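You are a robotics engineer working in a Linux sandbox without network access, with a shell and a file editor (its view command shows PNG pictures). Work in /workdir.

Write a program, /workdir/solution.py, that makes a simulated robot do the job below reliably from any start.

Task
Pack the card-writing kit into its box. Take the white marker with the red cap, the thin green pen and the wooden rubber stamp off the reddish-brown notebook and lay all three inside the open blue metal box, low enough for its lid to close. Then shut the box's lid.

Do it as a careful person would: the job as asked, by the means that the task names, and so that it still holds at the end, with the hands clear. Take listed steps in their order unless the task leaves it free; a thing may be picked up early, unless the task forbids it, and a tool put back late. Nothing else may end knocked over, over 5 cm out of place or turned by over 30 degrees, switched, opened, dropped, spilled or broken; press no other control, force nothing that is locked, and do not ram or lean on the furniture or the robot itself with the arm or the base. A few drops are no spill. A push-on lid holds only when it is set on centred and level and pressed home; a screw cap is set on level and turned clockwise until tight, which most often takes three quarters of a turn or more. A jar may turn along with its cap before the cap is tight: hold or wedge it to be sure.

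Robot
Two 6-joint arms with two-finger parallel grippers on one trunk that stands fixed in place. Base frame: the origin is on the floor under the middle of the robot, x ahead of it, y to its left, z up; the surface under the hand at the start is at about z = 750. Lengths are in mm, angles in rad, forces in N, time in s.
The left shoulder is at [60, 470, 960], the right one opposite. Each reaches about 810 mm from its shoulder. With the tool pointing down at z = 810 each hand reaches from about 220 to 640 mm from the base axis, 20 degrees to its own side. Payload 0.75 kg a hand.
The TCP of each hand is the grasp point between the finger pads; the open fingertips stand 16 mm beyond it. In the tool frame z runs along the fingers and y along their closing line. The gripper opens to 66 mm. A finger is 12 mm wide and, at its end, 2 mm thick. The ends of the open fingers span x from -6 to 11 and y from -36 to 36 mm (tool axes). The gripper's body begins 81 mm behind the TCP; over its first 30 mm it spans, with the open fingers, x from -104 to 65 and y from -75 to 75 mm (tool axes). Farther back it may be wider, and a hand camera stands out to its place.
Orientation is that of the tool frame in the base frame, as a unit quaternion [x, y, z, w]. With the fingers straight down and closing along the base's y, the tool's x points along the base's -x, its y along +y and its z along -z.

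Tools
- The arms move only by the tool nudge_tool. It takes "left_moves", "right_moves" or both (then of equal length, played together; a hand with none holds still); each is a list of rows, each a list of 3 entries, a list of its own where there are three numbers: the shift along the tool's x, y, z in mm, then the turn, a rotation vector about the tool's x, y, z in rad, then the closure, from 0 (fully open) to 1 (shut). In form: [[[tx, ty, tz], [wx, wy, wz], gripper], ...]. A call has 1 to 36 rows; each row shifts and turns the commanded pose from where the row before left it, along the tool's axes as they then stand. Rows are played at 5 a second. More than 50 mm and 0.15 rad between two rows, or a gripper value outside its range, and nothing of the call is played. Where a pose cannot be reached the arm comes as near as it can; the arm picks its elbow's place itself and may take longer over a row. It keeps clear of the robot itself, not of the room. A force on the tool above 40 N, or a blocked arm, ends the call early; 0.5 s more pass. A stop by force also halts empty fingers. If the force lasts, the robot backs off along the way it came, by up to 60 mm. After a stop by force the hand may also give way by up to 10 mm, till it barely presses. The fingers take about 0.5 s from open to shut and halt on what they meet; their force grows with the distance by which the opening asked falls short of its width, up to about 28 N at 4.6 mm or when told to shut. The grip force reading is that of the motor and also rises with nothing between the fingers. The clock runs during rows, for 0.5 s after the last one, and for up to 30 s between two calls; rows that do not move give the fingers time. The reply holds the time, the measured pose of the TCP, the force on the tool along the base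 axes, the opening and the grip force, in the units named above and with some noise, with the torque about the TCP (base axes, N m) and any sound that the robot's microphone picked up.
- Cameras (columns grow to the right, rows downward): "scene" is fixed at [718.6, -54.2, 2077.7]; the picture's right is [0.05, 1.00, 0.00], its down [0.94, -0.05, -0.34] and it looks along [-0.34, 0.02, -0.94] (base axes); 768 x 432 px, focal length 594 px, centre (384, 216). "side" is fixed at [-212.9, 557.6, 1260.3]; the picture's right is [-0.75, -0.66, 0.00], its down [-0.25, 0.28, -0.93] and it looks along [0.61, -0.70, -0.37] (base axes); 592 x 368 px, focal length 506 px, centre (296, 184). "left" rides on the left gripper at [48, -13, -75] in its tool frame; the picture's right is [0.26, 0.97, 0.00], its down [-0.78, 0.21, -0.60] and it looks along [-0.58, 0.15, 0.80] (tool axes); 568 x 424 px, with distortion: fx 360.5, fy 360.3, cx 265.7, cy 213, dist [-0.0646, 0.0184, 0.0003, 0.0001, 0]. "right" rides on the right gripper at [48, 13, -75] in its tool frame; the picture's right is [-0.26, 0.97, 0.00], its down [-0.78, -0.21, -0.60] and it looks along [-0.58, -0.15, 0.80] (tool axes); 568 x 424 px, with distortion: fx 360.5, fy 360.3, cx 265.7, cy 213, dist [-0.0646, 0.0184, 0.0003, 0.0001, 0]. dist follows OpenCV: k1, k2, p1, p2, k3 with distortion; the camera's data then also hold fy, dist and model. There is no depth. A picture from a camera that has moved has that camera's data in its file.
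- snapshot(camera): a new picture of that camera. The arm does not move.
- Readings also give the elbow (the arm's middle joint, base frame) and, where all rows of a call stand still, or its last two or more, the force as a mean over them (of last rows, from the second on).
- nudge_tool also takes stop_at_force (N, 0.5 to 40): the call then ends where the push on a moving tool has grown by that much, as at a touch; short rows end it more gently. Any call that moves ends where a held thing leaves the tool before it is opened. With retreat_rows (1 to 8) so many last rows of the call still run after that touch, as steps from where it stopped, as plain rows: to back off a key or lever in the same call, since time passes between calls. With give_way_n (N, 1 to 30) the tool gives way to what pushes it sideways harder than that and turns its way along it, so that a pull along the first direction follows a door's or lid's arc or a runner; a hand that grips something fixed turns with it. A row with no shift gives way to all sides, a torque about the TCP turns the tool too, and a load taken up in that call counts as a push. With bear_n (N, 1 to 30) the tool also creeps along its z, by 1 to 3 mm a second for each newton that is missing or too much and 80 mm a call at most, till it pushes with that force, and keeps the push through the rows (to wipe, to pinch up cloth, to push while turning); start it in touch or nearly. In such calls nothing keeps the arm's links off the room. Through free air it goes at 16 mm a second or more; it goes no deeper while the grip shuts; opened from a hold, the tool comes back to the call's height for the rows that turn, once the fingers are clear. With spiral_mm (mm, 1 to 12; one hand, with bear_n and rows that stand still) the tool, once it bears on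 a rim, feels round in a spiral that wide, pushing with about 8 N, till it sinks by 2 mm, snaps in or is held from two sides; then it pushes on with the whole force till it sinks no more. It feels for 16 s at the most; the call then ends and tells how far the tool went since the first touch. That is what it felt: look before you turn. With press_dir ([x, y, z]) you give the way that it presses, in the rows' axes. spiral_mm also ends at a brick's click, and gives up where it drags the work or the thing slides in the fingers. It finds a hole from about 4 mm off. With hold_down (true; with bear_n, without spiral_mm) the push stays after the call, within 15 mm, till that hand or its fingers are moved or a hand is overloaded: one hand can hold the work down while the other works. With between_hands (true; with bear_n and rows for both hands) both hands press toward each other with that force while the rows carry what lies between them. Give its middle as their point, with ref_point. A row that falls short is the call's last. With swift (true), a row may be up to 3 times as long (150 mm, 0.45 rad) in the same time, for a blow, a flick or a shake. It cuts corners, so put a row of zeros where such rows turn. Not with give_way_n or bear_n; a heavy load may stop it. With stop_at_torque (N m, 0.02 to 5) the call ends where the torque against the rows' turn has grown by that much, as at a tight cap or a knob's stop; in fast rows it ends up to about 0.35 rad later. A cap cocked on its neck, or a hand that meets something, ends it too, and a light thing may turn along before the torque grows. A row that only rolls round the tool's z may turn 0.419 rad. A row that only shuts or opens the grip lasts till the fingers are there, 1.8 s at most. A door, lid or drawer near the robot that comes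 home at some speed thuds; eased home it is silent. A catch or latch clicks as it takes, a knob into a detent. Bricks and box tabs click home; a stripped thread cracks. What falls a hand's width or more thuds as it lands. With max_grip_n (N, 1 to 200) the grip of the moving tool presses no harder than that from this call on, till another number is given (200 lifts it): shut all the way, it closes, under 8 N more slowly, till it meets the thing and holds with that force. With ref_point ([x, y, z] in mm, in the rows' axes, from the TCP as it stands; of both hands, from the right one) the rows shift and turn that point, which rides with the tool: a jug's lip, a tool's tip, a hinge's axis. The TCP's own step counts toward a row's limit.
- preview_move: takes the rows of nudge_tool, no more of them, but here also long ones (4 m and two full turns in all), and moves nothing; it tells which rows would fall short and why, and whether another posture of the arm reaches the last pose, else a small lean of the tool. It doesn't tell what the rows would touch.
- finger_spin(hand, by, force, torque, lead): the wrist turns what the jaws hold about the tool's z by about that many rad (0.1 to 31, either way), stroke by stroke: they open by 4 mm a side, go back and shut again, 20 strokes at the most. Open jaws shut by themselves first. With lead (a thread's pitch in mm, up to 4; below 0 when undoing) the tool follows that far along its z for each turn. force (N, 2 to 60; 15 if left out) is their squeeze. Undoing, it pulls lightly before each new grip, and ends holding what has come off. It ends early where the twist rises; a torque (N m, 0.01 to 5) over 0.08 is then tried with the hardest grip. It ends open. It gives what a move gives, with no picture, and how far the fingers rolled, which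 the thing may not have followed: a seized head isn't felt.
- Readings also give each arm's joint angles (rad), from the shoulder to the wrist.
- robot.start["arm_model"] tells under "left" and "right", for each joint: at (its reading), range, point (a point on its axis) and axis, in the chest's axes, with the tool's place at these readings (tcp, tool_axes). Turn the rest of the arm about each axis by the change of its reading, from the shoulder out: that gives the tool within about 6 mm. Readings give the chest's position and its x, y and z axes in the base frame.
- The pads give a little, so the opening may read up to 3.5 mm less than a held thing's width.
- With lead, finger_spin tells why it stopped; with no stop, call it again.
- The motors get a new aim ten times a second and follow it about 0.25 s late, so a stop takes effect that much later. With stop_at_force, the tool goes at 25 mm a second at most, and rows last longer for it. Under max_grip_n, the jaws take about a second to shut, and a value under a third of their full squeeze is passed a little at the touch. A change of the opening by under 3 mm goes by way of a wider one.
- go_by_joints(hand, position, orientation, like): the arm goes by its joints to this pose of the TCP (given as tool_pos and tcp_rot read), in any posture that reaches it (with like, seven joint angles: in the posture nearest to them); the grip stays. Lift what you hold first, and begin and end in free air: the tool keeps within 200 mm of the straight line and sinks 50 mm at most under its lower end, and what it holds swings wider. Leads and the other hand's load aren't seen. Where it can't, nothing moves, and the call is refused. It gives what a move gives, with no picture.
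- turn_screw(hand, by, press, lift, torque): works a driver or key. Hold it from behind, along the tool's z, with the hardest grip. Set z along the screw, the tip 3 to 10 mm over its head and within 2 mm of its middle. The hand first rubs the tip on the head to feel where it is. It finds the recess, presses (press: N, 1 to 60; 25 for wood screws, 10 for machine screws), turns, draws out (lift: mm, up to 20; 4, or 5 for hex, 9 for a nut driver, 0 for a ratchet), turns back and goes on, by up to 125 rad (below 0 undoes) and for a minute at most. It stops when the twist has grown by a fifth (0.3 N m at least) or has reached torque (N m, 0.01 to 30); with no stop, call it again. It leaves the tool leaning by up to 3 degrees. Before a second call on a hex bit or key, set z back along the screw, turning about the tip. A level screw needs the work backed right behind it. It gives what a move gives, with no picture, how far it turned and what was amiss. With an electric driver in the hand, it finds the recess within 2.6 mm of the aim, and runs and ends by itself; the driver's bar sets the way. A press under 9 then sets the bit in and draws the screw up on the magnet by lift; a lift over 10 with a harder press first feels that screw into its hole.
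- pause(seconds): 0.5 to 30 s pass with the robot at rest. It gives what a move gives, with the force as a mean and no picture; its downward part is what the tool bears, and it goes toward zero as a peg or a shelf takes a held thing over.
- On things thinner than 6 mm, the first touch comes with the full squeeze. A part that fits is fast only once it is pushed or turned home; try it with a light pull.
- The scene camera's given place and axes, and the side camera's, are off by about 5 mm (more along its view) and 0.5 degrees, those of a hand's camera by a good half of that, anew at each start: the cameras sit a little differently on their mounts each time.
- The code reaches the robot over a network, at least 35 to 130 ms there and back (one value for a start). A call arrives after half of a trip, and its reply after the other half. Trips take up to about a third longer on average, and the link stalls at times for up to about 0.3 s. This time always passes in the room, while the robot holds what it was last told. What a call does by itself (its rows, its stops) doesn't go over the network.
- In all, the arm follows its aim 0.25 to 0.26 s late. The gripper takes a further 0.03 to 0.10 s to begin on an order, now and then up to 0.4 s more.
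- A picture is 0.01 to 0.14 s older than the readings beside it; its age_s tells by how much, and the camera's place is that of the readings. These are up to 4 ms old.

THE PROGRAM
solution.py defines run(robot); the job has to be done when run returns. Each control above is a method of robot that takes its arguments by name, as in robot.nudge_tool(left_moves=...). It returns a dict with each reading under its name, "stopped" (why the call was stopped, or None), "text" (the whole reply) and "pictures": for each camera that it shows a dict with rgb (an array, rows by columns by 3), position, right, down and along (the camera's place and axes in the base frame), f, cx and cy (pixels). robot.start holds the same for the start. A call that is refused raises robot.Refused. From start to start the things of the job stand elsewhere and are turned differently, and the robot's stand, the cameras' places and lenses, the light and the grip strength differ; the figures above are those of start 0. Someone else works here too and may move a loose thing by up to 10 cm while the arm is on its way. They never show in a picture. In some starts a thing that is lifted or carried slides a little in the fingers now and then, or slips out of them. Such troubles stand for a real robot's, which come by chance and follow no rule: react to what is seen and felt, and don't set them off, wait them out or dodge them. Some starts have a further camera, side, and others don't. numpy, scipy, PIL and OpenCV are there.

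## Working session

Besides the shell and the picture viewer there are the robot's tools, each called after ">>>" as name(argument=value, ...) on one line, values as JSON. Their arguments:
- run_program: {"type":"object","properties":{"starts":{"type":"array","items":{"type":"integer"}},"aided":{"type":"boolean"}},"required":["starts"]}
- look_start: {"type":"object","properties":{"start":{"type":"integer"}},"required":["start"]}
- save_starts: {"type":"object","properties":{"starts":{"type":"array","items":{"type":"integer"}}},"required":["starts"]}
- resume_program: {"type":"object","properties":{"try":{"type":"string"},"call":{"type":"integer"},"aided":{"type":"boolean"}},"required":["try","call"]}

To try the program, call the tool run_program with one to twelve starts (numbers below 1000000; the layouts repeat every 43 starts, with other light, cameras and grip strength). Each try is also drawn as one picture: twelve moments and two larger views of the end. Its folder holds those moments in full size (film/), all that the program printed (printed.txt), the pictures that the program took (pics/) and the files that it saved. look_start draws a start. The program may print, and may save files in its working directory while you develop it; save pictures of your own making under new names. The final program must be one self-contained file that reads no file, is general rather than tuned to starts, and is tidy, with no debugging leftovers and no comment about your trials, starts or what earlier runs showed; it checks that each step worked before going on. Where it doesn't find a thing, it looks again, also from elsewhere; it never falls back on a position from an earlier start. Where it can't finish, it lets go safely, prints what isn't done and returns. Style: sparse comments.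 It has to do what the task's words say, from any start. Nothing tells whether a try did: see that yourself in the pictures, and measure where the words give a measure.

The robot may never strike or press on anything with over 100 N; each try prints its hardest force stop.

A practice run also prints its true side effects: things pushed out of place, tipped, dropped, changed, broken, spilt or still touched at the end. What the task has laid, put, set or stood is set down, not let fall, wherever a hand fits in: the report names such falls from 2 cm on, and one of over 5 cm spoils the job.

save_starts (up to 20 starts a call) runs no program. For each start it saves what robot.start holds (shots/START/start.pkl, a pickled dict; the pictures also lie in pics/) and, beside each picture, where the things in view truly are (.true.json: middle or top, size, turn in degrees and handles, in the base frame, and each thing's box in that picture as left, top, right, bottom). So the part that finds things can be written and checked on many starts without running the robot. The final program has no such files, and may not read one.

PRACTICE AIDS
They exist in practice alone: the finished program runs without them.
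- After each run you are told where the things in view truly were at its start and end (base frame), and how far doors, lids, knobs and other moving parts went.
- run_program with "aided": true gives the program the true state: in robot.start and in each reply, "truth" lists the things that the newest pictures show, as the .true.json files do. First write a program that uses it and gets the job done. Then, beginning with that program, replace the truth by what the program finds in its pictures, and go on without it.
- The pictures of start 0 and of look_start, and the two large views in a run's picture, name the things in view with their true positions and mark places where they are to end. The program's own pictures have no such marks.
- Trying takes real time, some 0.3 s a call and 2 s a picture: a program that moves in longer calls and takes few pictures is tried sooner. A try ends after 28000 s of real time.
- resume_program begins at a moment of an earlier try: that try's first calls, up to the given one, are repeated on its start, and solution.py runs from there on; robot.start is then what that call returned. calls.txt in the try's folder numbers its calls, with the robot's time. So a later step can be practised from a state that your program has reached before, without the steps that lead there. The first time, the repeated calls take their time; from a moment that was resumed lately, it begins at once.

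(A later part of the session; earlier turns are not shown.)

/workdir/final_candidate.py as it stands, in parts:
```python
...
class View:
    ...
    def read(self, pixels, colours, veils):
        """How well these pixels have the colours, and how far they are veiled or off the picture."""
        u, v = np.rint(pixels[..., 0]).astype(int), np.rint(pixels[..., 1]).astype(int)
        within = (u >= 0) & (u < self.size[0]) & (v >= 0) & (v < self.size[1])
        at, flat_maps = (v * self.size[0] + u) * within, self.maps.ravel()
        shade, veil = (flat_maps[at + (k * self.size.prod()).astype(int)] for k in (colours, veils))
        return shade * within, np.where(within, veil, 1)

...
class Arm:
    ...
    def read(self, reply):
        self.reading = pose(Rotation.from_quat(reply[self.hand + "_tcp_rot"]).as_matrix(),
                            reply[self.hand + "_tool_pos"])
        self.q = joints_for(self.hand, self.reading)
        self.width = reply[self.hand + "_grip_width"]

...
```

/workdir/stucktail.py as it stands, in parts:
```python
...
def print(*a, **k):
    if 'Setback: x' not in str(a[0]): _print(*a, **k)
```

```bash
cd /workdir; cat src/f_rig.py; cat devtail.py; cat mkresume.py; cat lg.sh
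```

```text
# ---------------------------------------------------------------- driving the arms

JOINT_DOUBT = rad([1.3, 1.1, 0.8, 2.8, 1.6, 1.6])


def aim_range(q):
    """The lowest and highest aim at which the joints stay at q, by their friction and the shoulder's load."""
    load = 0.76 * np.sin(q[1] + ELBOW_OFFSET) + 0.45 * np.sin(q[1] + q[2])
    friction = rad([0.17, 0.5 + 0.65 * load, 0.5, 0.2, 0.28, 0.28])
    middle = q + rad([0, 0.9 - 1.6 * load, 0, 0, 0, 0])
    return middle - friction, middle + friction


class Arm:
    """The joints truly stand off their readings by bias[:6], and bias[6:] nudges the pose that follows
    into the fixed camera's frame; the hand's camera measures both. aim is the commanded posture."""

    def __init__(self, hand, start):
        self.hand, self.opening = hand, FULL_OPEN
        self.load, self.grip = None, None
        self.read(start)
        self.aim = self.q
        # The joints' errors turn the hand more than they shift it.
        doubt, J = np.diag(JOINT_DOUBT ** 2), jacobian(hand, self.q)[:3]
        doubt -= doubt @ J.T @ np.linalg.solve(J @ doubt @ J.T + 36 * np.eye(3), J @ doubt)
        self.bias, self.doubt = np.zeros(12), block_diag(doubt, flat(10, rad(0.5)) + loose(3, rad(0.3)))
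        self.mount = inverse(self.reading) @ camera_pose(start["pictures"][hand])
        self.seat_camera(start["pictures"][hand])

    def seat_camera(self, picture):
        """The open fingers in the picture show how the camera truly sits on the hand."""
        fingers, spread = open_fingers(), loose(3, rad(0.3))
        view = View(picture, colour_cast(picture["rgb"]), fingers)
        view.pose = self.mount
        fingers.pose = view.climb(view.outline(fingers, np.eye(4)), np.zeros(3), spread)
        view.fit([fingers], [spread])
        share, in_sight = view.match(fingers, fingers.pose)
        if share > 0.8 and in_sight > 0.3:
            self.mount = inverse(fingers.pose) @ self.mount

    def read(self, reply):
        self.reading = pose(Rotation.from_quat(reply[self.hand + "_tcp_rot"]).as_matrix(),
                            reply[self.hand + "_tool_pos"])
        self.q = joints_for(self.hand, self.reading)
        self.width = reply[self.hand + "_grip_width"]

    @property
    def pose(self):
        return self.pose_at(self.q)

    @property
    def load_pose(self):
        return self.pose @ inverse(self.grip.pose)

    def pose_at(self, q):
        return nudged(tool_pose(self.hand, q + self.bias[:6]), self.bias[6:])

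    def joints(self, T):
        return joints_for(self.hand, nudged(T, -self.bias[6:])) - self.bias[:6]

    def balls(self, q, opening):
        links = link_balls(self.hand, q + self.bias[:6]) + np.r_[self.bias[6:9], 0]
        return np.concatenate([placed(self.pose_at(q), hand_balls(self.hand, opening)), links], -2)

    def learn(self, measure):
        """A Kalman step; measure turns the expected pose and its spread into better ones, or None."""
        self.doubt[6:, 6:] += loose(1.2, rad(0.2))
        H = np.c_[jacobian(self.hand, self.q + self.bias[:6]), np.eye(6)]
        spread = H @ self.doubt @ H.T
        fitted = measure(self.pose, spread)
        if fitted:
            gain = self.doubt @ H.T @ np.linalg.inv(spread)
            self.bias = self.bias + gain @ gap(self.pose, fitted[0])
            self.doubt = self.doubt - gain @ (spread - fitted[1]) @ gain.T
        return bool(fitted)


class Rig:
    def __init__(self, robot):
        self.robot, self.clicked = robot, False
        self.arms = {hand: Arm(hand, robot.start) for hand in HANDS}
        self.casts = {camera: colour_cast(picture["rgb"]) for camera, picture in robot.start["pictures"].items()}

    def other(self, arm):
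        return self.arms[OTHER[arm.hand]]

    def play(self, arm, aims):
        poses = tool_pose(arm.hand, np.vstack([arm.aim, aims]))
        steps = inverse(poses[:-1]) @ poses[1:]
        turns = Rotation.from_matrix(steps[:, :3, :3]).as_rotvec()
        closure = float(np.clip(1 - arm.opening / FULL_OPEN, 0, 1))
        rows = [[step[:3, 3].round(3).tolist(), w.round(6).tolist(), closure] for step, w in zip(steps, turns)]
        for first in range(0, len(rows), 36):
            try:
                reply = self.robot.nudge_tool(**{arm.hand + "_moves": rows[first:first + 36]})
            except self.robot.Refused as refusal:
                arm.aim = arm.q
                raise Trouble(f"a move was refused: {refusal}") from None
            for each in self.arms.values():
                each.read(reply)
            self.clicked |= any("heard" in row and "click" in row for row in reply["text"].splitlines())
            if reply["stopped"]:
                arm.aim = arm.q
                raise Trouble(f"the {arm.hand} arm stopped: {reply['stopped']}")
        arm.aim = aims[-1]
        if arm.load and arm.width < 3:
            raise Trouble(f"the {arm.load.name} slipped out")

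    def follow(self, arm, path, speed, most=np.inf):
        """Lead the joints along a fine path, speed mm a row at the most. Ending more than most mm
        off means that the hand has met something."""
        aims = [arm.aim]
        for before, q in zip(np.vstack([arm.q, path]), path):
            aims.append(np.clip(aims[-1] + 9 * (q - before), *aim_range(q)))
        aims = np.array(aims)
        poses = tool_pose(arm.hand, aims)
        turns = Rotation.from_matrix((inverse(poses[:-1]) @ poses[1:])[:, :3, :3]).magnitude()
        way = np.r_[0, np.maximum(norm(np.diff(poses[:, :3, 3], axis=0)), 300 * turns).cumsum()]
        rows = int(np.ceil(way[-1] / speed)) + 2
        pace = np.minimum(np.minimum(np.arange(1, rows + 1), np.arange(rows, 0, -1)), 3).cumsum()
        marks = way[-1] * np.r_[pace, pace[-1]] / pace[-1]
        self.play(arm, np.stack([np.interp(marks, way, joint) for joint in aims.T], 1))
        if differs(arm.reading, tool_pose(arm.hand, path[-1]), most, np.inf):
            raise Trouble(f"the {arm.hand} hand has met something")
        arm.aim = np.clip(arm.aim - path[-1] + arm.q, *aim_range(arm.q))

    def glide(self, arm, goals, speed=14, most=np.inf):
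        """Take the tool along straight lines through the goals."""
        corners = [arm.pose] + list(goals)
        path = arm.joints(np.concatenate([line(a, b)[1:] for a, b in zip(corners, corners[1:])]))
        if leeway(path).min() < -0.08 or abs(np.diff(np.vstack([arm.q, path]), axis=0)).max() > 0.5:
            raise Trouble(f"the {arm.hand} arm doesn't reach there")
        self.follow(arm, path, speed, most)

    def approach(self, arm, goals):
        """Go from goal to goal, each stage making up for the last one's error, and never push."""
        for goal in goals:
            self.glide(arm, [goal], 9, 9)

    def raise_aim(self, arm, mm):
        """Returns how far the hand followed."""
        before, aim = arm.reading[2, 3], joints_for(arm.hand, moved(tool_pose(arm.hand, arm.aim), mm * UP))
        self.play(arm, np.array([aim, aim]))
        return arm.reading[2, 3] - before

    def feel_down(self, arm, most):
        """Step down until the hand stalls, then up until it just comes free.
        Returns the height at which it stalled, or None if nothing was met."""
        lag = 0.0
        for _ in range(int(np.ceil(most / 3)) + 2):
            lost = 3 + self.raise_aim(arm, -3)
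            lag = lag + lost if lost > 0.9 else 0.0
            if lag > 3.6 and lost > 2:
                height, risen = arm.pose[2, 3], self.raise_aim(arm, lag + 3)
                for _ in range(8):
                    if risen > 0.8:
                        break
                    risen += self.raise_aim(arm, 2)
                return height
        return None

    def set_opening(self, arm, opening):
        arm.opening = min(opening, FULL_OPEN)
        self.play(arm, np.array([arm.aim] * 3))

    def view(self, camera, box):
        picture, cast = self.robot.snapshot(camera=camera)["pictures"][camera], self.casts[camera]
        if camera in HANDS:
            arm = self.arms[camera]
            view = View(picture, cast, box)
            view.pose = arm.pose @ arm.mount
            return view
        return View(picture, cast, box, np.concatenate([arm.balls(arm.q, arm.width) for arm in self.arms.values()]))


# ---- development only
import pickle, time, traceback, faulthandler
np.set_printoptions(precision=1, suppress=True, linewidth=220)
_LOG = open('log.txt', 'w'); _S = {'t': 0.0, 'n': 0, 'calls': 0, 'truth': {}, 'shots': [], 'dump': lambda: None}
def say(*a): print('%5.1f c%d' % (_S['t'], _S['calls']), *a, file=_LOG, flush=True)
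def six(x): return np.r_[x[:3], np.degrees(x[3:])]
def desc(T):
    if T is None: return 'None'
    return '(%.0f %.0f %.0f) tilt%.0f yaw%.0f' % (*T[:3, 3], np.degrees(np.arccos(np.clip(abs(T[2, 2]), 0, 1))), np.degrees(np.arctan2(-T[1, 0], -T[0, 0])))
class Spy:
    def __init__(s, robot): s.r = robot; s.start = robot.start; s.Refused = robot.Refused
    def __getattr__(s, name):
        def call(**k):
            r = getattr(s.r, name)(**k); _S['calls'] += 1
            _S['t'] = r.get('time', _S['t'])
            extra = [l for l in r['text'].split('\n') if l and not l.startswith(('left', 'right', 'chest', 'time', 'stops so far', 'truth'))]
            if name != 'snapshot':
                _S['last'] = r
                if extra or r['stopped']: say('   TEXT', r['stopped'], extra)
            else: _S['pic'] = (k['camera'], r['pictures'][k['camera']])
            if r.get('truth') and name == 'snapshot':
                tr = r['truth']; tr = tr['things'] if isinstance(tr, dict) and 'things' in tr else tr
                _S['truth'] = {t['name']: t for t in tr}
            return r
        return call
def wrap(cls, name, before=None, after=None):
    f = getattr(cls, name)
    def g(self, *a, **k):
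        if before: before(self, *a, **k)
        out = f(self, *a, **k)
        if after: after(self, out, *a, **k)
        return out
    setattr(cls, name, g)
def keep(view, things, tag):
    im = view.rgb[..., ::-1].astype(np.uint8).copy()
    for t in things:
        if t.pose is None: continue
        for u, v in view.project(view.outline(t, t.pose)[:, :3]):
            if abs(u) < 3000 and abs(v) < 3000: cv2.circle(im, (int(u * 16), int(v * 16)), 12 if tag == 'scene' else 22, (0, 255, 255), -1, cv2.LINE_AA, 4)
    cv2.putText(im, 'c%d %s' % (_S['calls'], tag), (105 if tag == 'scene' else 5, 18), 0, .6, (255, 0, 255), 2)
    cv2.imwrite('o%03d_%s.jpg' % (_S['calls'], tag), im)
def _state(job):
    return dict(calls=_S['calls'], poses={t.name: t.pose for t in [job.world.box, job.world.notebook] + job.world.items}, held=[t.name for t in job.world.held], lid=job.world.lid_angle,
                last_seen={t.name: p for t, p in job.world.last_seen.items()}, keep_out=job.world.keep_out,
                arms={h: dict(vars(a), doubt=a.doubt.copy(), load=a.load and a.load.name, grip=a.grip and tuple(a.grip)) for h, a in job.rig.arms.items()})
def _view(self, out, *a): _S['view'] = out; _S['pre'] = _state(_S['job'])
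wrap(Rig, 'view', after=_view)
wrap(Job, '__init__', before=lambda job, robot: _S.update(job=job), after=lambda job, out, robot: say('mounts', *[a.mount[:3, 3] - (inverse(a.reading) @ camera_pose(robot.start['pictures'][a.hand]))[:3, 3] for a in job.arms]))
def _shot(kind):
    pic = dict(_S['pic'][1]); pic['rgb'] = cv2.imencode('.png', pic['rgb'])[1]
    _S['shots'].append(dict(_S['pre'], kind=kind, camera=_S['pic'][0], pic=pic, truth=_S['truth'], post=_state(_S['job'])))
def _look(job, out, arm, wanted=()):
    v = _S['view']; _shot('look'); pre = _S['pre']['arms'][arm.hand]['bias']
    was = nudged(tool_pose(arm.hand, arm.q + pre[:6]), pre[6:])
    say('look', arm.hand, out[1], desc(arm.pose), 'innov', six(gap(was, arm.pose)), 'dq', np.degrees(arm.bias[:6]), 'c', six(arm.bias[6:]), ' '.join('%s %.2f/%.2f' % (t.name[0], *v.match(t, t.pose)) for t in job.world.known()))
    for t in wanted: say('     ', t.name, desc(t.pose))
    keep(v, job.world.known(), arm.hand)
wrap(Job, 'look', None, _look)
_N = {'cash box': 'b', 'cash box lid': 'l', 'notebook': 'n', 'marker pen': 'm', 'pen': 'p', 'rubber stamp': 's'}
def _survey(w, out, v, *a, **k):
    _shot('survey')
    say('survey lid %.0f' % np.degrees(w.lid_angle), ' | '.join('%s %s %.2f/%.2f' % (t.name[0], desc(t.pose), *v.match(t, t.pose)) for t in w.known()))
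    if _S['truth']: say('   truth', ' | '.join('%s (%.0f %.0f %.0f) %s' % (s, *_S['truth'][n]['centre'], _S['truth'][n].get('yaw')) for n, s in _N.items() if n in _S['truth']))
    keep(v, w.known(), 'scene')
wrap(World, 'survey', None, _survey)
def _ml0(job, giver, taker): _S['was'] = giver.load_pose
def _ml(job, out, giver, taker):
    it = giver.load; x = gap(_S['was'], it.pose); R = taker.pose[:3, :3].T
    say('load', it.name, 'moved in taker axes', R @ x[:3], np.degrees(R @ x[3:]), '%.2f/%.2f' % _S['view'].match(it, it.pose)); keep(_S['view'], [it] + job.world.known(), taker.hand); _S['shots'][-1].update(kind='load', post=_state(job))
wrap(Job, 'measure_load', _ml0, _ml)
def _follow(rig, out, arm, path, speed, most=0): say('   follow', arm.hand[0], desc(arm.pose), 'miss', six(gap(tool_pose(arm.hand, path[-1]), arm.reading)), 'w', arm.width, 'F', _S['last'][arm.hand + '_force'])
wrap(Rig, 'follow', after=_follow)
wrap(Rig, 'raise_aim', after=lambda rig, out, arm, o: say('   step %.1f' % o, arm.pose[:3, 3], 'F', _S['last'][arm.hand + '_force']))
wrap(Rig, 'set_opening', after=lambda rig, out, arm, o: say('   opening', arm.hand[0], o, arm.width, _S['last'][arm.hand + '_gripper_force']))
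def _fetch(p, out, item):
    arm, pick = out; say('PLAN', item.name, arm.hand, 'pick %.0f' % pick.score, desc(pick.pose))
wrap(Planner, 'fetching', after=_fetch)
wrap(Planner, 'lowering', after=lambda p, out: say('PLAN lid', out[0].hand, len(out[1]), desc(out[1][0]), desc(out[1][-1])))
wrap(Planner, 'pressing', after=lambda p, out: say('PLAN press', out[0].hand, desc(out[1].pose)))
wrap(Job, 'pass_over', before=lambda job, arm, m: say('PASS', arm.hand, '%.0f' % m.score, desc(m.giver_pose)))
wrap(Job, 'set_down', before=lambda job, arm, s: say('SET_DOWN', arm.hand))
wrap(Job, 'hold', after=lambda job, out, arm, item, grip, w: say('HOLD', arm.hand, 'off', six(gap(np.eye(4), inverse(item.pose @ grip.pose) @ arm.pose))))
wrap(Job, 'forget_load', before=lambda job, arm: say('LET GO', desc(arm.load_pose)))
_ti = Trouble.__init__
def _trouble(self, *a): say('TROUBLE', *a); Exception.__init__(self, *a)
Trouble.__init__ = _trouble
_run = run
def run(robot):
    t0 = time.time(); faulthandler.dump_traceback_later(3600, exit=True, file=_LOG)
    try: _run(Spy(robot))
    except Exception: say(traceback.format_exc()); print(traceback.format_exc()[-600:])
    finally:
        faulthandler.cancel_dump_traceback_later(); pickle.dump(_S["shots"], open('shots.pkl', 'wb')); print('sim %.0f s, real %.0f s, cpu %.0f s, %d calls' % (_S['t'], time.time() - t0, time.process_time(), _S['calls']))
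# mkresume.py run call body.py : dev build that restores the state after that (snapshot) call and runs body(job)
import sys,base64,pickle,subprocess
run,c,body=sys.argv[1],int(sys.argv[2]),sys.argv[3]
s=[x for x in pickle.load(open(f'runs/{run}/shots.pkl','rb')) if x['calls']==c][0]
blob=base64.b64encode(pickle.dumps(s['post'])).decode()
open('/tmp/res_tail.py','w').write(f'''
import base64
_ST = pickle.loads(base64.b64decode("{blob}"))
def _restore(robot):
    job = Job.__new__(Job); job.rig = Rig.__new__(Rig); job.rig.robot = robot; job.rig.clicked = False; job.rig.arms = {{}}; job.world = w = World(); _S['job'] = job; _S['calls'] = {c}
    things = {{t.name: t for t in [w.box, w.notebook] + w.items}}
    for n, T in _ST['poses'].items(): things[n].pose = T
    w.held = {{things[n] for n in _ST['held']}}; w.lid_angle = _ST['lid']; w.box.parts = box_parts(w.lid_angle)
    w.last_seen = {{things[n]: p for n, p in _ST['last_seen'].items()}}; w.keep_out = _ST['keep_out']
    for h, a in _ST['arms'].items():
        arm = job.rig.arms[h] = Arm.__new__(Arm); vars(arm).update(a)
        arm.load = a['load'] and things[a['load']]; arm.grip = a['grip'] and Grip(*a['grip'])
    job.planner = Planner(job.rig, w); job.arms = list(job.rig.arms.values())
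    job.failures = dict.fromkeys(w.items + [w.box], 0); job.subject, job.shut = w.box, False
    return job
'''+open(body).read()+'''
_run = lambda robot: body(_restore(robot))
''')
subprocess.run(['python3','build.py','devtail.py','/tmp/res_tail.py'])
#!/bin/bash
# lg.sh run lo hi [pattern to drop]
awk -v lo=$2 -v hi=$3 '{c=substr($2,2)+0; if(c>=lo&&c<=hi)print}' runs/$1/log.txt | grep -vE "${4:-^XXX}" | sed 's/  */ /g' | cut -c1-${W:-210}
```

```bash
cd /workdir; cat src/g_plan.py
```

```text
# ---------------------------------------------------------------- planning

AMPLE, HOPELESS = 26.0, -25.0
PASS_COST = 7.0
FINGERTIP = DOWN @ shift(x=-PAD_MIDDLE, z=-TIP)
Move = namedtuple("Move", "score pose way index")
Pass = namedtuple("Pass", "score giver_pose take")


def backed(T, way, distance):
    return moved(T, np.multiply.outer(distance, way))


def opening_for(grip):
    return min(grip.width + 28, FULL_OPEN)


def on_lid(box, angle, x, back):
    """Fingertip frames on the lid's outer face, back mm from its front edge; they keep the box's axes."""
    return box @ lid_frame(angle) @ shift(x, back - LID_REACH, LID_THICK) @ turn("x", angle)


class Planner:
    """Scores are the room that a move leaves, in mm and up to AMPLE, less what speaks against it.
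    After a failure, whim lets other choices come first."""

    def __init__(self, rig, world):
        self.rig, self.world = rig, world
        self.whim = 0.0

    def varied(self, costs):
        return costs + RANDOM.uniform(0, self.whim, np.shape(costs))

    def room(self, arm, q, opening, item=None, grip=None, low=False, others=None, lid=True):
        """item is being handled, and held if grip is given; low lets the fingers down to the floor."""
        balls = arm.balls(q, opening)
        floor = (balls[..., FINGER_BALLS:, 2] - balls[..., FINGER_BALLS:, 3]).min(-1) - TABLE_Z - 35
        balls[..., :FINGER_BALLS, 3] -= 7
        if grip is not None:
            load = placed(arm.pose_at(q) @ inverse(grip), item.balls - [0, 0, 0, 10])
            balls = np.concatenate([balls, load], -2)
        room = np.minimum(floor, block_gap(balls, self.world.blocks(lid)))
        if not low:
            room = np.minimum(room, (balls[..., 2] - balls[..., 3]).min(-1) - TABLE_Z - BOOK_HEIGHT)
        for thing in self.world.items:
            if thing is not item and thing in self.world.known():
                near = balls[..., :FINGER_BALLS + 18, :] if low else balls
                room = np.minimum(room, ball_gap(near, placed(thing.pose, thing.balls)) + 4)
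        return room if others is None else np.minimum(room, ball_gap(balls, others))

    def comfort(self, arm, poses, *state, **options):
        q = arm.joints(poses)
        margin = leeway(q)
        score = np.full(margin.shape, -200.0)
        fit = margin > 0.02
        if fit.any():
            score[fit] = (np.minimum(self.room(arm, q[fit], *state, **options), AMPLE)
                          - 50 * np.maximum(0.16 - margin[fit], 0))
        return score

    def ranked(self, arm, poses, costs, depths, *state, **options):
        """The best of these tool poses, each with the best way to come at it."""
        there, costs = self.comfort(arm, poses, *state, low=True, **options), self.varied(costs)
        top = np.argsort(costs - there)[:25]
        axial = -poses[top, :3, 2]
        ways = np.stack([axial * 0 + UP, (axial + UP) / norm(axial + UP)[:, None], axial], 1)
        along = moved(poses[top, None, None], ways[:, :, None] * np.array(depths)[:, None])
        on_way = self.comfort(arm, along, *state, low=True, **options).min(2) + 3
        score = np.minimum(on_way, there[top, None])
        best = (score + 0.1 * on_way - [0, 0.5, 1]).argmax(1)
        moves = [Move(score[n, w] - costs[k], poses[k], ways[n, w], k) for n, (k, w) in enumerate(zip(top, best))]
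        return sorted(moves, key=lambda move: -move.score)

    def picks(self, arm, item):
        """Grips from above whose fingertips stay out of the floor and that have no wall between them."""
        poses = item.pose @ np.array([grip.pose for grip in item.picks])
        costs, openings = np.array([(grip.cost, opening_for(grip)) for grip in item.picks]).T
        moves = []
        for opening in np.unique(openings):
            tips = placed(poses, np.array([(PAD_MIDDLE, y * opening, TIP, 2) for y in np.linspace(-0.5, 0.5, 9)]))
            clear = (tips[..., 2] - self.world.floor_under(tips[..., :3])).min(1) > -4
            sound = clear & (block_gap(tips, self.world.blocks()) > 0) & (poses[:, 2, 2] < -0.7)
            moves += self.ranked(arm, poses, costs + 500 * ~(sound & (openings == opening)),
                                 (25, 50, 80), opening, item)
        return sorted(moves, key=lambda move: -move.score)

    def crowding(self, item, balls):
        """The cost of laying the item, as these balls, on or near the others."""
        costs = 0
        for other in self.world.items:
            if other is not item and other in self.world.known():
                apart = ball_gap(balls, placed(other.pose, other.balls))
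                costs = costs + np.clip(8 - apart, 0, 12) + 6 * (apart < 0)
        return costs

    def spots_in_box(self, item):
        """Poses in which the item may lie in the box, and their costs. Pens leave the middle free."""
        rod = isinstance(item, Rod)
        if rod:
            x, y, yaw = grid((-32, 0, 32), range(-54, 55, 9), (0, 180, -18, 18, 162, 198))
        else:
            x, y, yaw = grid(range(-66, 67, 22), range(-33, 34, 11), range(0, 360, 30))
        level = self.world.box.pose @ shift(x, y, BOX_FLOOR) @ turn("z", rad(yaw))
        balls = placed(level @ item.lying[0][0], item.balls)
        inside = abs(carry(inverse(self.world.box.pose), balls[..., :3])[..., :2])
        to_wall = (BOX_HALF - 6 - inside - balls[..., 3:]).min((1, 2))
        costs = (0.6 * np.maximum(16 - to_wall, 0) + rod * 0.18 * np.maximum(45 - inside[..., 1].min(1), 0)
                 + self.crowding(item, balls))
        keep = to_wall > 6
        return (np.concatenate([level[keep] @ rest for rest, _ in item.lying]),
                np.concatenate([costs[keep] + cost for _, cost in item.lying]))

    def spots_on_notebook(self, item):
        x, y, yaw = grid((-40, 0, 40), (-40, 0, 40), range(0, 360, 30))
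        level = self.world.notebook.pose @ shift(x, y, BOOK_HEIGHT) @ turn("z", rad(yaw))
        poses = np.concatenate([level @ rest for rest in [item.rests[0]] + [rest for rest, _ in item.lying]])
        balls = placed(poses, item.balls)
        inside = abs(carry(inverse(self.world.notebook.pose), balls[..., :3])[..., :2])
        return poses, np.maximum(inside - BOOK_HALF + 10, 0).max((1, 2)) + self.crowding(item, balls)

    def placing(self, arm, item, grip, spots):
        poses, costs = spots[0] @ grip.pose, spots[1]
        steep = poses[:, 2, 2] < -0.78
        if not steep.any():
            return Move(-200, None, None, None)
        return self.ranked(arm, poses[steep], costs[steep], (25, 55, 90, 140), grip.width + 10, item, grip.pose)[0]

    def hands_apart(self, giver, grip, takes):
        """The room between the two hands while the taker comes in and the giver goes away."""
        taker = self.rig.other(giver)
        steps = shift(z=-np.array([0, 15, 35]))[:, None]
        holding = placed(grip.pose, hand_balls(giver.hand, grip.width))
        leaving = placed(grip.pose @ steps, hand_balls(giver.hand, grip.width + 16))
        poses = np.array([take.pose for take in takes])
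        coming = placed(poses @ steps, np.array([hand_balls(taker.hand, opening_for(take)) for take in takes]))
        taken = placed(poses, np.array([hand_balls(taker.hand, take.width) for take in takes]))
        return np.minimum(ball_gap(coming, holding), ball_gap(taken, leaving)).min(0)

    def passing(self, giver, item, grip, onward):
        """Where the hands best meet; onward scores how well each take can then be set down."""
        taker = self.rig.other(giver)
        apart = self.hands_apart(giver, grip, item.takes)
        worth = {k: min(AMPLE, 1.6 * apart[k] + 6, onward(take) + 4) - self.varied(take.cost)
                 for k, take in enumerate(item.takes) if apart[k] > 2}
        x, y, z, yaw, roll = grid((300, 345, 390), (-50, 0, 50), (880, 930, 980, 1030),
                                  (0, -25, 25, 180, 155, 205), (-55, -42, -30, 30, 42, 55))
        middle = item.balls[:, :3].mean(0)
        places = shift(x, y, z) @ turn("z", rad(yaw)) @ turn("x", rad(roll)) @ shift(*-middle)
        and_back = shift(z=np.array([0, -70]))[:, None]
        giving = self.comfort(giver, places @ grip.pose @ and_back, grip.width + 16, item)
        giving = np.minimum(giving.min(0), self.comfort(giver, places @ grip.pose, grip.width, item, grip.pose))
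        costs = self.varied((z - 880) / 40 + abs(x - 360) / 40 + np.maximum(self.world.brink - x, 0) / 5)
        top = np.argsort(costs - giving)[:150]
        best = Pass(-200, None, None)
        for k in sorted(worth, key=worth.get, reverse=True)[:8]:
            take = item.takes[k]
            poses = places[top] @ take.pose @ and_back
            taking = self.comfort(taker, poses, opening_for(take), item).min(0)
            looks_down = -(poses[0] @ taker.mount)[:, 2, 2]
            clutter = 8 * (1 - looks_down) + 30 * np.maximum(0.6 - looks_down, 0)
            score = np.minimum(giving[top], taking) - costs[top] - clutter + worth[k] - AMPLE + 4
            if score.max() > best.score:
                best = Pass(score.max(), places[top[score.argmax()]] @ grip.pose, take)
        return best

    def onward(self, arm, item, spots):
        known = {}

        def score(take):
            grip = take._replace(pose=item.regarded(take.pose))
            key = (grip.pose.round(2) + 0.0).tobytes()
            if key not in known:
                known[key] = self.placing(arm, item, grip, spots).score
            return known[key]
        return score

    def delivering(self, arm, item, grip, spots, onward):
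        """The score of the best way from this grip into the box, and its pass if it has one."""
        direct = self.placing(arm, item, grip, spots).score
        if direct < AMPLE - PASS_COST - 4:
            meeting = self.passing(arm, item, grip, onward)
            if meeting.score - PASS_COST > direct:
                return meeting.score - PASS_COST, meeting
        return direct, None

    def fetching(self, item):
        """The arm and pick that start the best way into the box."""
        spots, best = self.spots_in_box(item), (-np.inf,)
        for arm in self.rig.arms.values():
            onward = self.onward(self.rig.other(arm), item, spots)
            for pick in self.picks(arm, item)[:14]:
                if pick.score < -5 - self.whim or 1.5 * pick.score + AMPLE < best[0]:
                    break
                rest = self.delivering(arm, item, item.picks[pick.index], spots, onward)[0]
                if rest > HOPELESS and 1.5 * pick.score + rest > best[0]:
                    best = 1.5 * pick.score + rest, arm, pick
        if len(best) == 1:
            raise Trouble(f"no hand gets the {item.name} into the box")
        return best[1:]

    def pressing(self):
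        """The arm and the move that bring shut fingertips down on the front of the closed lid."""
        x, back, yaw, tilt = grid((-85, -60, 60, 85), (20, 40, 60), range(0, 360, 30), (0, 20))
        poses = on_lid(self.world.box.pose, 0, x, back) @ turn("z", rad(yaw)) @ turn("y", rad(tilt)) @ FINGERTIP
        costs = abs(x) / 30 + back / 8 + tilt / 5
        moves = {arm: self.ranked(arm, poses, costs, (25, 60), 0, lid=False)[0] for arm in self.rig.arms.values()}
        arm = max(moves, key=lambda each: moves[each].score + 5 * each.joints(moves[each].pose)[2])
        if moves[arm].score < 0:
            raise Trouble("no hand reaches the lid")
        return arm, moves[arm]

    def lowering(self):
        """The arm and the tool poses by which shut fingers come down behind the lid, tip it over and rise."""
        start, box = self.world.lid_angle, self.world.box.pose
        angles = np.linspace(start + rad(18), max(start - rad(55), 0), 8)[np.r_[0, 0:8, 7], None]
        x, lean, heading, roll = grid((-105, -70, 70, 105), range(20, 81, 15), range(0, 360, 10), range(0, 360, 30))
        stance = turn("z", rad(heading)) @ turn("y", rad(lean)) @ turn("z", rad(roll)) @ FINGERTIP
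        poses = on_lid(box, angles, x, 32) @ stance
        poses[0], poses[-1] = backed(poses[0], UP, 75), backed(poses[-1], UP, 55)
        lid = [block(np.eye(4), (-123, -LID_REACH, -1), (123, 0, LID_THICK)),
               block(np.eye(4), (-55, -100, 0), (55, -74, 46))]
        in_lid = inverse(box @ lid_frame(np.minimum(angles, start))) @ poses
        best = (-np.inf,)
        for arm in self.rig.arms.values():
            hand, q = hand_balls(arm.hand, 0), arm.joints(poses)
            balls = placed(in_lid, hand)
            coming = block_gap(balls[:2], lid).min(0) + 8
            pushing = block_gap(balls[..., FINGER_BALLS - 8:, :], lid).min(0) + 14
            room = self.comfort(arm, poses, 0, lid=False).min(0)
            lowest = (placed(poses[1], hand) @ [0, 0, 1, -1]).min(1) - TABLE_Z
            costs = lean / 10 + abs(x) / 40 + np.maximum(130 - lowest, 0) / 8 + abs(q[1, :, 5])
            score = np.min([coming, pushing, room], 0) - self.varied(costs)
            score[abs(np.diff(q, axis=0)).max((0, 2)) > 0.5] = -200
            if score.max() > best[0]:
                best = score.max(), arm, poses[:, score.argmax()]
        if best[0] < -5 - self.whim:
            raise Trouble("no hand reaches the lid")
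        return best[1:]

    def lookouts(self, spot):
        """Arms and poses from which a hand's camera sees the spot from various sides."""
        for yaw in rad([0, 70, -70, 140, -140]):
            back, z = grid((80, 130, 190), (1000, 1050))
            poses = shift(spot[0], spot[1], z) @ turn("z", yaw) @ shift(-back) @ DOWN
            scores = {arm: self.comfort(arm, poses, FULL_OPEN) for arm in self.rig.arms.values()}
            arm = max(scores, key=lambda each: scores[each].max())
            if scores[arm].max() > 15:
                yield arm, poses[scores[arm].argmax()]

    def vantage(self, arm, T, balls, most):
        """The tool pose T, slid to its camera's side to bring the balls into the picture if there is room."""
        beyond = placed(inverse(T), balls)[:, [0, 3]].sum(1).max() - 20
        poses = T @ shift(x=np.linspace(np.clip(beyond, 0, most), 0, 4))
        room = self.comfort(arm, poses, FULL_OPEN, others=self.surroundings(arm)[1])
        return poses[(np.minimum(room, 16) - np.arange(4)).argmax()]

    def surroundings(self, arm):
        """How the arm's hand stands, and the other arm as balls."""
        other = self.rig.other(arm)
        others = other.balls(other.q, other.width)
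        if other.load:
            others = np.vstack([others, placed(other.load_pose, other.load.balls)])
        return (max(arm.width, arm.opening), arm.load, arm.grip and arm.grip.pose), others

    def way_out(self, arm):
        """The end of a short straight retreat, or None if the hand stands in the clear."""
        state, others = self.surroundings(arm)
        if self.room(arm, arm.q, *state, others=others) > 30:
            return None
        axial = -arm.pose[:3, 2]
        ways = np.array([axial, (axial + UP) / norm(axial + UP), UP])
        poses = moved(arm.pose, ways[:, None] * np.array([15, 35, 70])[:, None])
        return poses[self.comfort(arm, poses, *state, low=True, others=others).sum(1).argmax(), -1]

    def route(self, arm, goal):
        """A fine joint path to the goal that keeps clear of everything."""
        state, others = self.surroundings(arm)
        start, end = arm.q, arm.joints(goal)
        if leeway(end) < -0.03:
            raise Trouble(f"the {arm.hand} arm doesn't reach there")
        ends = self.room(arm, np.array([start, end]), *state, others=others)

        def through(vias, count):
            t = np.linspace(0, 1, count)[:, None]
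            a, b = vias[..., :1, :], vias[..., 1:, :]
            return (1 - t) ** 3 * start + 3 * t * (1 - t) * ((1 - t) * a + t * b) + t ** 3 * end

        def judge(vias):
            q = through(vias, 36)
            poses = arm.pose_at(q)
            tips = poses[..., :3, 3]
            way = np.concatenate([0 * tips[:, :1, 0], norm(np.diff(tips, axis=1)).cumsum(1)], 1)
            wanted = np.minimum(np.minimum(ends[0] + 0.3 * way, ends[1] + 0.3 * (way[:, -1:] - way)), 35)
            lack = np.maximum(wanted - self.room(arm, q, *state, others=others), 0)
            beyond = np.maximum(-leeway(q) - 0.03, 0).max(1)
            cost = way[:, -1] + 60 * norm(np.diff(q, axis=1)).sum(1) + 5000 * beyond
            if arm.load:
                cost += 8 * np.maximum(self.world.brink - (poses @ inverse(arm.grip.pose))[..., 0, 3], 0).mean(1)
            return cost + 25 * lack.max(1) + 100 * lack.mean(1), lack.max(1)

        best = straight = start + np.outer([1 / 3, 2 / 3], end - start)
        if arm.load or judge(best[None])[1][0] > 4:
            trials = np.array([straight + [0, -back, -up, 0, up + back, 0]
                               for back in (0, 0.2, 0.5) for up in (0, 0.2, 0.45)])
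            for scale in (0.3, 0.25, 0.2, 0.15, 0.1, 0.07, 0.05, 0.03):
                cost, lack = judge(trials)
                best, short = trials[cost.argmin()], lack[cost.argmin()]
                trials = np.concatenate([best[None], best + RANDOM.normal(0, scale, (40, 2, 6))])
            if short > 22:
                raise Trouble(f"the {arm.hand} arm finds no free way")
        return through(best, 100)[1:]
```

```bash
cd /workdir; python3 - <<'E'
s=open('devtail.py').read()
s=s.replace("""                _S['last'] = r
""","""                _S['last'] = r
                for h in ('left', 'right'):
                    if h + '_moves' in k: print(_S['calls'], h, int(bool(r['stopped'])), *r[h + '_joint angles'], *r[h + '_force'], *r[h + '_tool_pos'], file=_QF, flush=True)
""").replace("_LOG = open('log.txt', 'w');","_LOG = open('log.txt', 'w'); _QF = open('qf.txt', 'w');")
open('devtail.py','w').write(s)
E
python3 build.py devtail.py; cat stucktail.py; cat src/e_world.py
```

```text
1699 lines


def _no(job, arm):
    raise Trouble("x")
Job.deliver = _no
Job.recover = lambda job: None
_print = print
def print(*a, **k):
    if 'Setback: x' not in str(a[0]): _print(*a, **k)

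# ---------------------------------------------------------------- what lies where

WORK_CENTRE = np.array([400.0, 0.0, TABLE_Z])
STAND = block(np.eye(4), (-300, -620, 0), (168, 620, 835))


class World:
    def __init__(self):
        self.lid_angle = LID_OPEN
        self.box = Thing("box", box_parts(self.lid_angle), 8, [np.eye(4)])
        corners = rounded(BOOK_HALF, 1, 0) + rounded(BOOK_HALF, 1, BOOK_HEIGHT)
        self.notebook = Thing("notebook", [Solid(BROWN, corners)], 8, [np.eye(4)])
        self.items = make_items()
        self.held, self.last_seen = set(), {}
        self.keep_out, self.brink = [], 0.0

    def known(self):
        return [t for t in [self.box, self.notebook] + self.items if t.pose is not None and t not in self.held]

    def floor_under(self, points):
        on_book = BOOK_HEIGHT * self.notebook.spans(points, BOOK_HALF)
        return TABLE_Z + np.where(self.box.spans(points, BOX_HALF), BOX_FLOOR, on_book)

    def hover(self, item, T):
        """How far the item at T stands above what is under it."""
        balls = placed(T, item.balls)
        return (balls[..., 2] - balls[..., 3] - self.floor_under(balls[..., :3])).min(-1)

    def rested(self, view, item, T):
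        """T, or a pose that looks the same and in which the item lies on or across the notebook's edge."""
        centre = carry(T, item.balls[:, :3]).mean(0)
        tilts = rad(grid([0], [0], [0], range(-15, 16, 3), range(-15, 16, 3), [0]).T)
        poses = motions(tilts, centre) @ T
        hover = self.hover(item, poses)
        best = (hover - 5 * norm(tilts)).argmax()
        if abs(hover[best]) < 3:
            return T
        sight = view.pose[:3, 3] - centre
        return view.settle(item, moved(poses[best], -sight / sight[2] * hover[best]))

    def in_box(self, item, T):
        balls = placed(T, item.balls)
        return self.box.spans(balls[:, :3], BOX_HALF).all() and balls[:, 2:].sum(1).max() < TABLE_Z + BOX_HEIGHT

    def packed(self, thing):
        return thing in self.items and thing in self.known() and self.in_box(thing, thing.pose)

    def blocks(self, lid=True):
        """What the arms keep clear of, but for the floor and the loose items."""
        (a, b), h, T = BOX_HALF, BOX_HEIGHT, self.box.pose
        blocks = [STAND] + self.keep_out
        if T is not None:
            blocks += [block(T, (-a, -b, 0), (a, 4 - b, h)), block(T, (-a, b - 4, 0), (a, b + 4, h)),
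                       block(T, (-a, -b, 0), (5 - a, b, h)), block(T, (a - 5, -b, 0), (a, b, h))]
            blocks += [block(T @ lid_frame(self.lid_angle), (-a, -176, -1), (a, 0, 27))] * lid
        return blocks

    def fence(self):
        """Other things stand around the work, so the room beyond and beside the notebook is left alone.
        Nearer than the notebook, the table may end."""
        corners = carry(self.notebook.pose, self.notebook.parts[0].corners)
        low, high = corners.min(0), corners.max(0)
        self.brink = low[0] + 10
        self.keep_out = [block(np.eye(4), (high[0] + 60, low[1], 0), (1500, 1000, 1100)),
                         block(np.eye(4), (190, high[1] + 150, 0), (1500, 1000, 900))]

    def search_area(self, thing, radius):
        def allowed(points):
            near = norm(points[:, :2] - self.last_seen.get(thing, WORK_CENTRE)[:2]) < radius
            return near & (points[:, 0] > 170) & (block_gap(np.c_[points, 0 * near][:, None], self.keep_out) > -20)
        return allowed

    def locate(self, view, thing, radius):
        """Confirm the thing where it was, or find it anew. False if this view doesn't show it."""
        hidden, packed, share, options = False, self.packed(thing), 0, []
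        if thing.pose is not None:
            hidden = view.match(thing, thing.pose)[1] < 0.25
            if not hidden:
                options.append(view.settle(thing, thing.pose))
                share = view.match(thing, options[0])[0]
        # A toppled stamp may show its label in place of its base, and then matches only in part.
        best, found = 0, options[0] if share > (0.4 if thing.toppled else 0.72) else None
        if found is None:
            floor_under = self.floor_under if thing in self.items else lambda points: TABLE_Z
            for key in thing.keys:
                guesses = view.guesses(thing, key, floor_under, self.search_area(thing, radius))
                options += [view.settle(thing, T) for T in guesses]
            if thing in self.items:
                options = [self.rested(view, thing, T) for T in options]
            for T in options:
                share, in_sight = view.match(thing, T, strict=thing in self.items)
                stayed = thing.pose is not None and not differs(thing.pose, T, 12, rad(15))
                merit = (share - 0.4 + 0.1 * stayed) * np.sqrt(in_sight)
                needed = 0.33 if hidden or (packed and not self.in_box(thing, T)) else 0.12
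                if merit > max(best, needed) and in_sight > (0.2 if stayed else 0.45):
                    best, found = merit, T
        if found is not None:
            thing.pose, self.last_seen[thing] = found, found[:3, 3]
        elif thing in self.items and not hidden and not packed:
            thing.pose = None
        return found is not None

    @property
    def lid_open(self):
        return self.lid_angle > rad(30)

    def set_lid(self, angle):
        self.lid_angle, self.box.parts = angle, box_parts(angle)

    def gauge_lid(self, view):
        was, merits = self.lid_angle, {}
        for angle in rad([105, 90, 75, 60, 45, 25, 0]):
            self.set_lid(angle)
            merits[angle] = view.match(self.box, view.settle(self.box, self.box.pose))[0] + 0.05 * (angle == was)
        angle = max(merits, key=merits.get)
        self.set_lid(angle if merits[angle] > 0.7 else was)

    def survey(self, view, radius):
        """Update everything from a picture of the fixed camera."""
        riders = {item: inverse(self.box.pose) @ item.pose for item in self.items if self.packed(item)}
        for thing in (self.box, self.notebook):
            if self.locate(view, thing, 450):
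                view.fit([thing], [flat(5, rad(3))])
        for item, place in riders.items():
            item.pose = self.box.pose @ place
        if self.notebook.pose is not None:
            self.fence()
            self.last_seen = dict.fromkeys(self.items, self.notebook.pose[:3, 3]) | self.last_seen
        for item in self.items:
            if item not in self.held:
                if item.pose is not None and abs(self.hover(item, item.pose)) > 9:
                    item.pose = None
                self.locate(view, item, radius)

    def align(self, view, expected, spread, wanted):
        """The true pose and spread of the hand whose camera took this view, or None if too little
        of the known things is in it. The wanted things are looked for anew."""
        start, back = view.pose, None
        outlines = [view.outline(thing, thing.pose) for thing in self.known()]
        if outlines:
            outline = np.concatenate(outlines)
            back = inverse(view.climb(outline, expected[:3, 3], spread + loose(3, rad(0.4)), 800, 2))
            view.pose = back @ start
            hits, seen = view.evidence(outline)
            if hits < 12 or hits < 0.4 * seen:
                view.pose, back = start, None
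        for thing in wanted:
            self.locate(view, thing, 250)
        if back is None:
            return None
        things = [thing for thing in self.known() if view.match(thing, thing.pose)[0] > 0.5]
        spreads = [flat(3, rad(3)) if thing in self.items else flat(1.5, rad(0.7)) for thing in things]
        return view.fit(things, spreads, (back @ expected, expected, spread))
```

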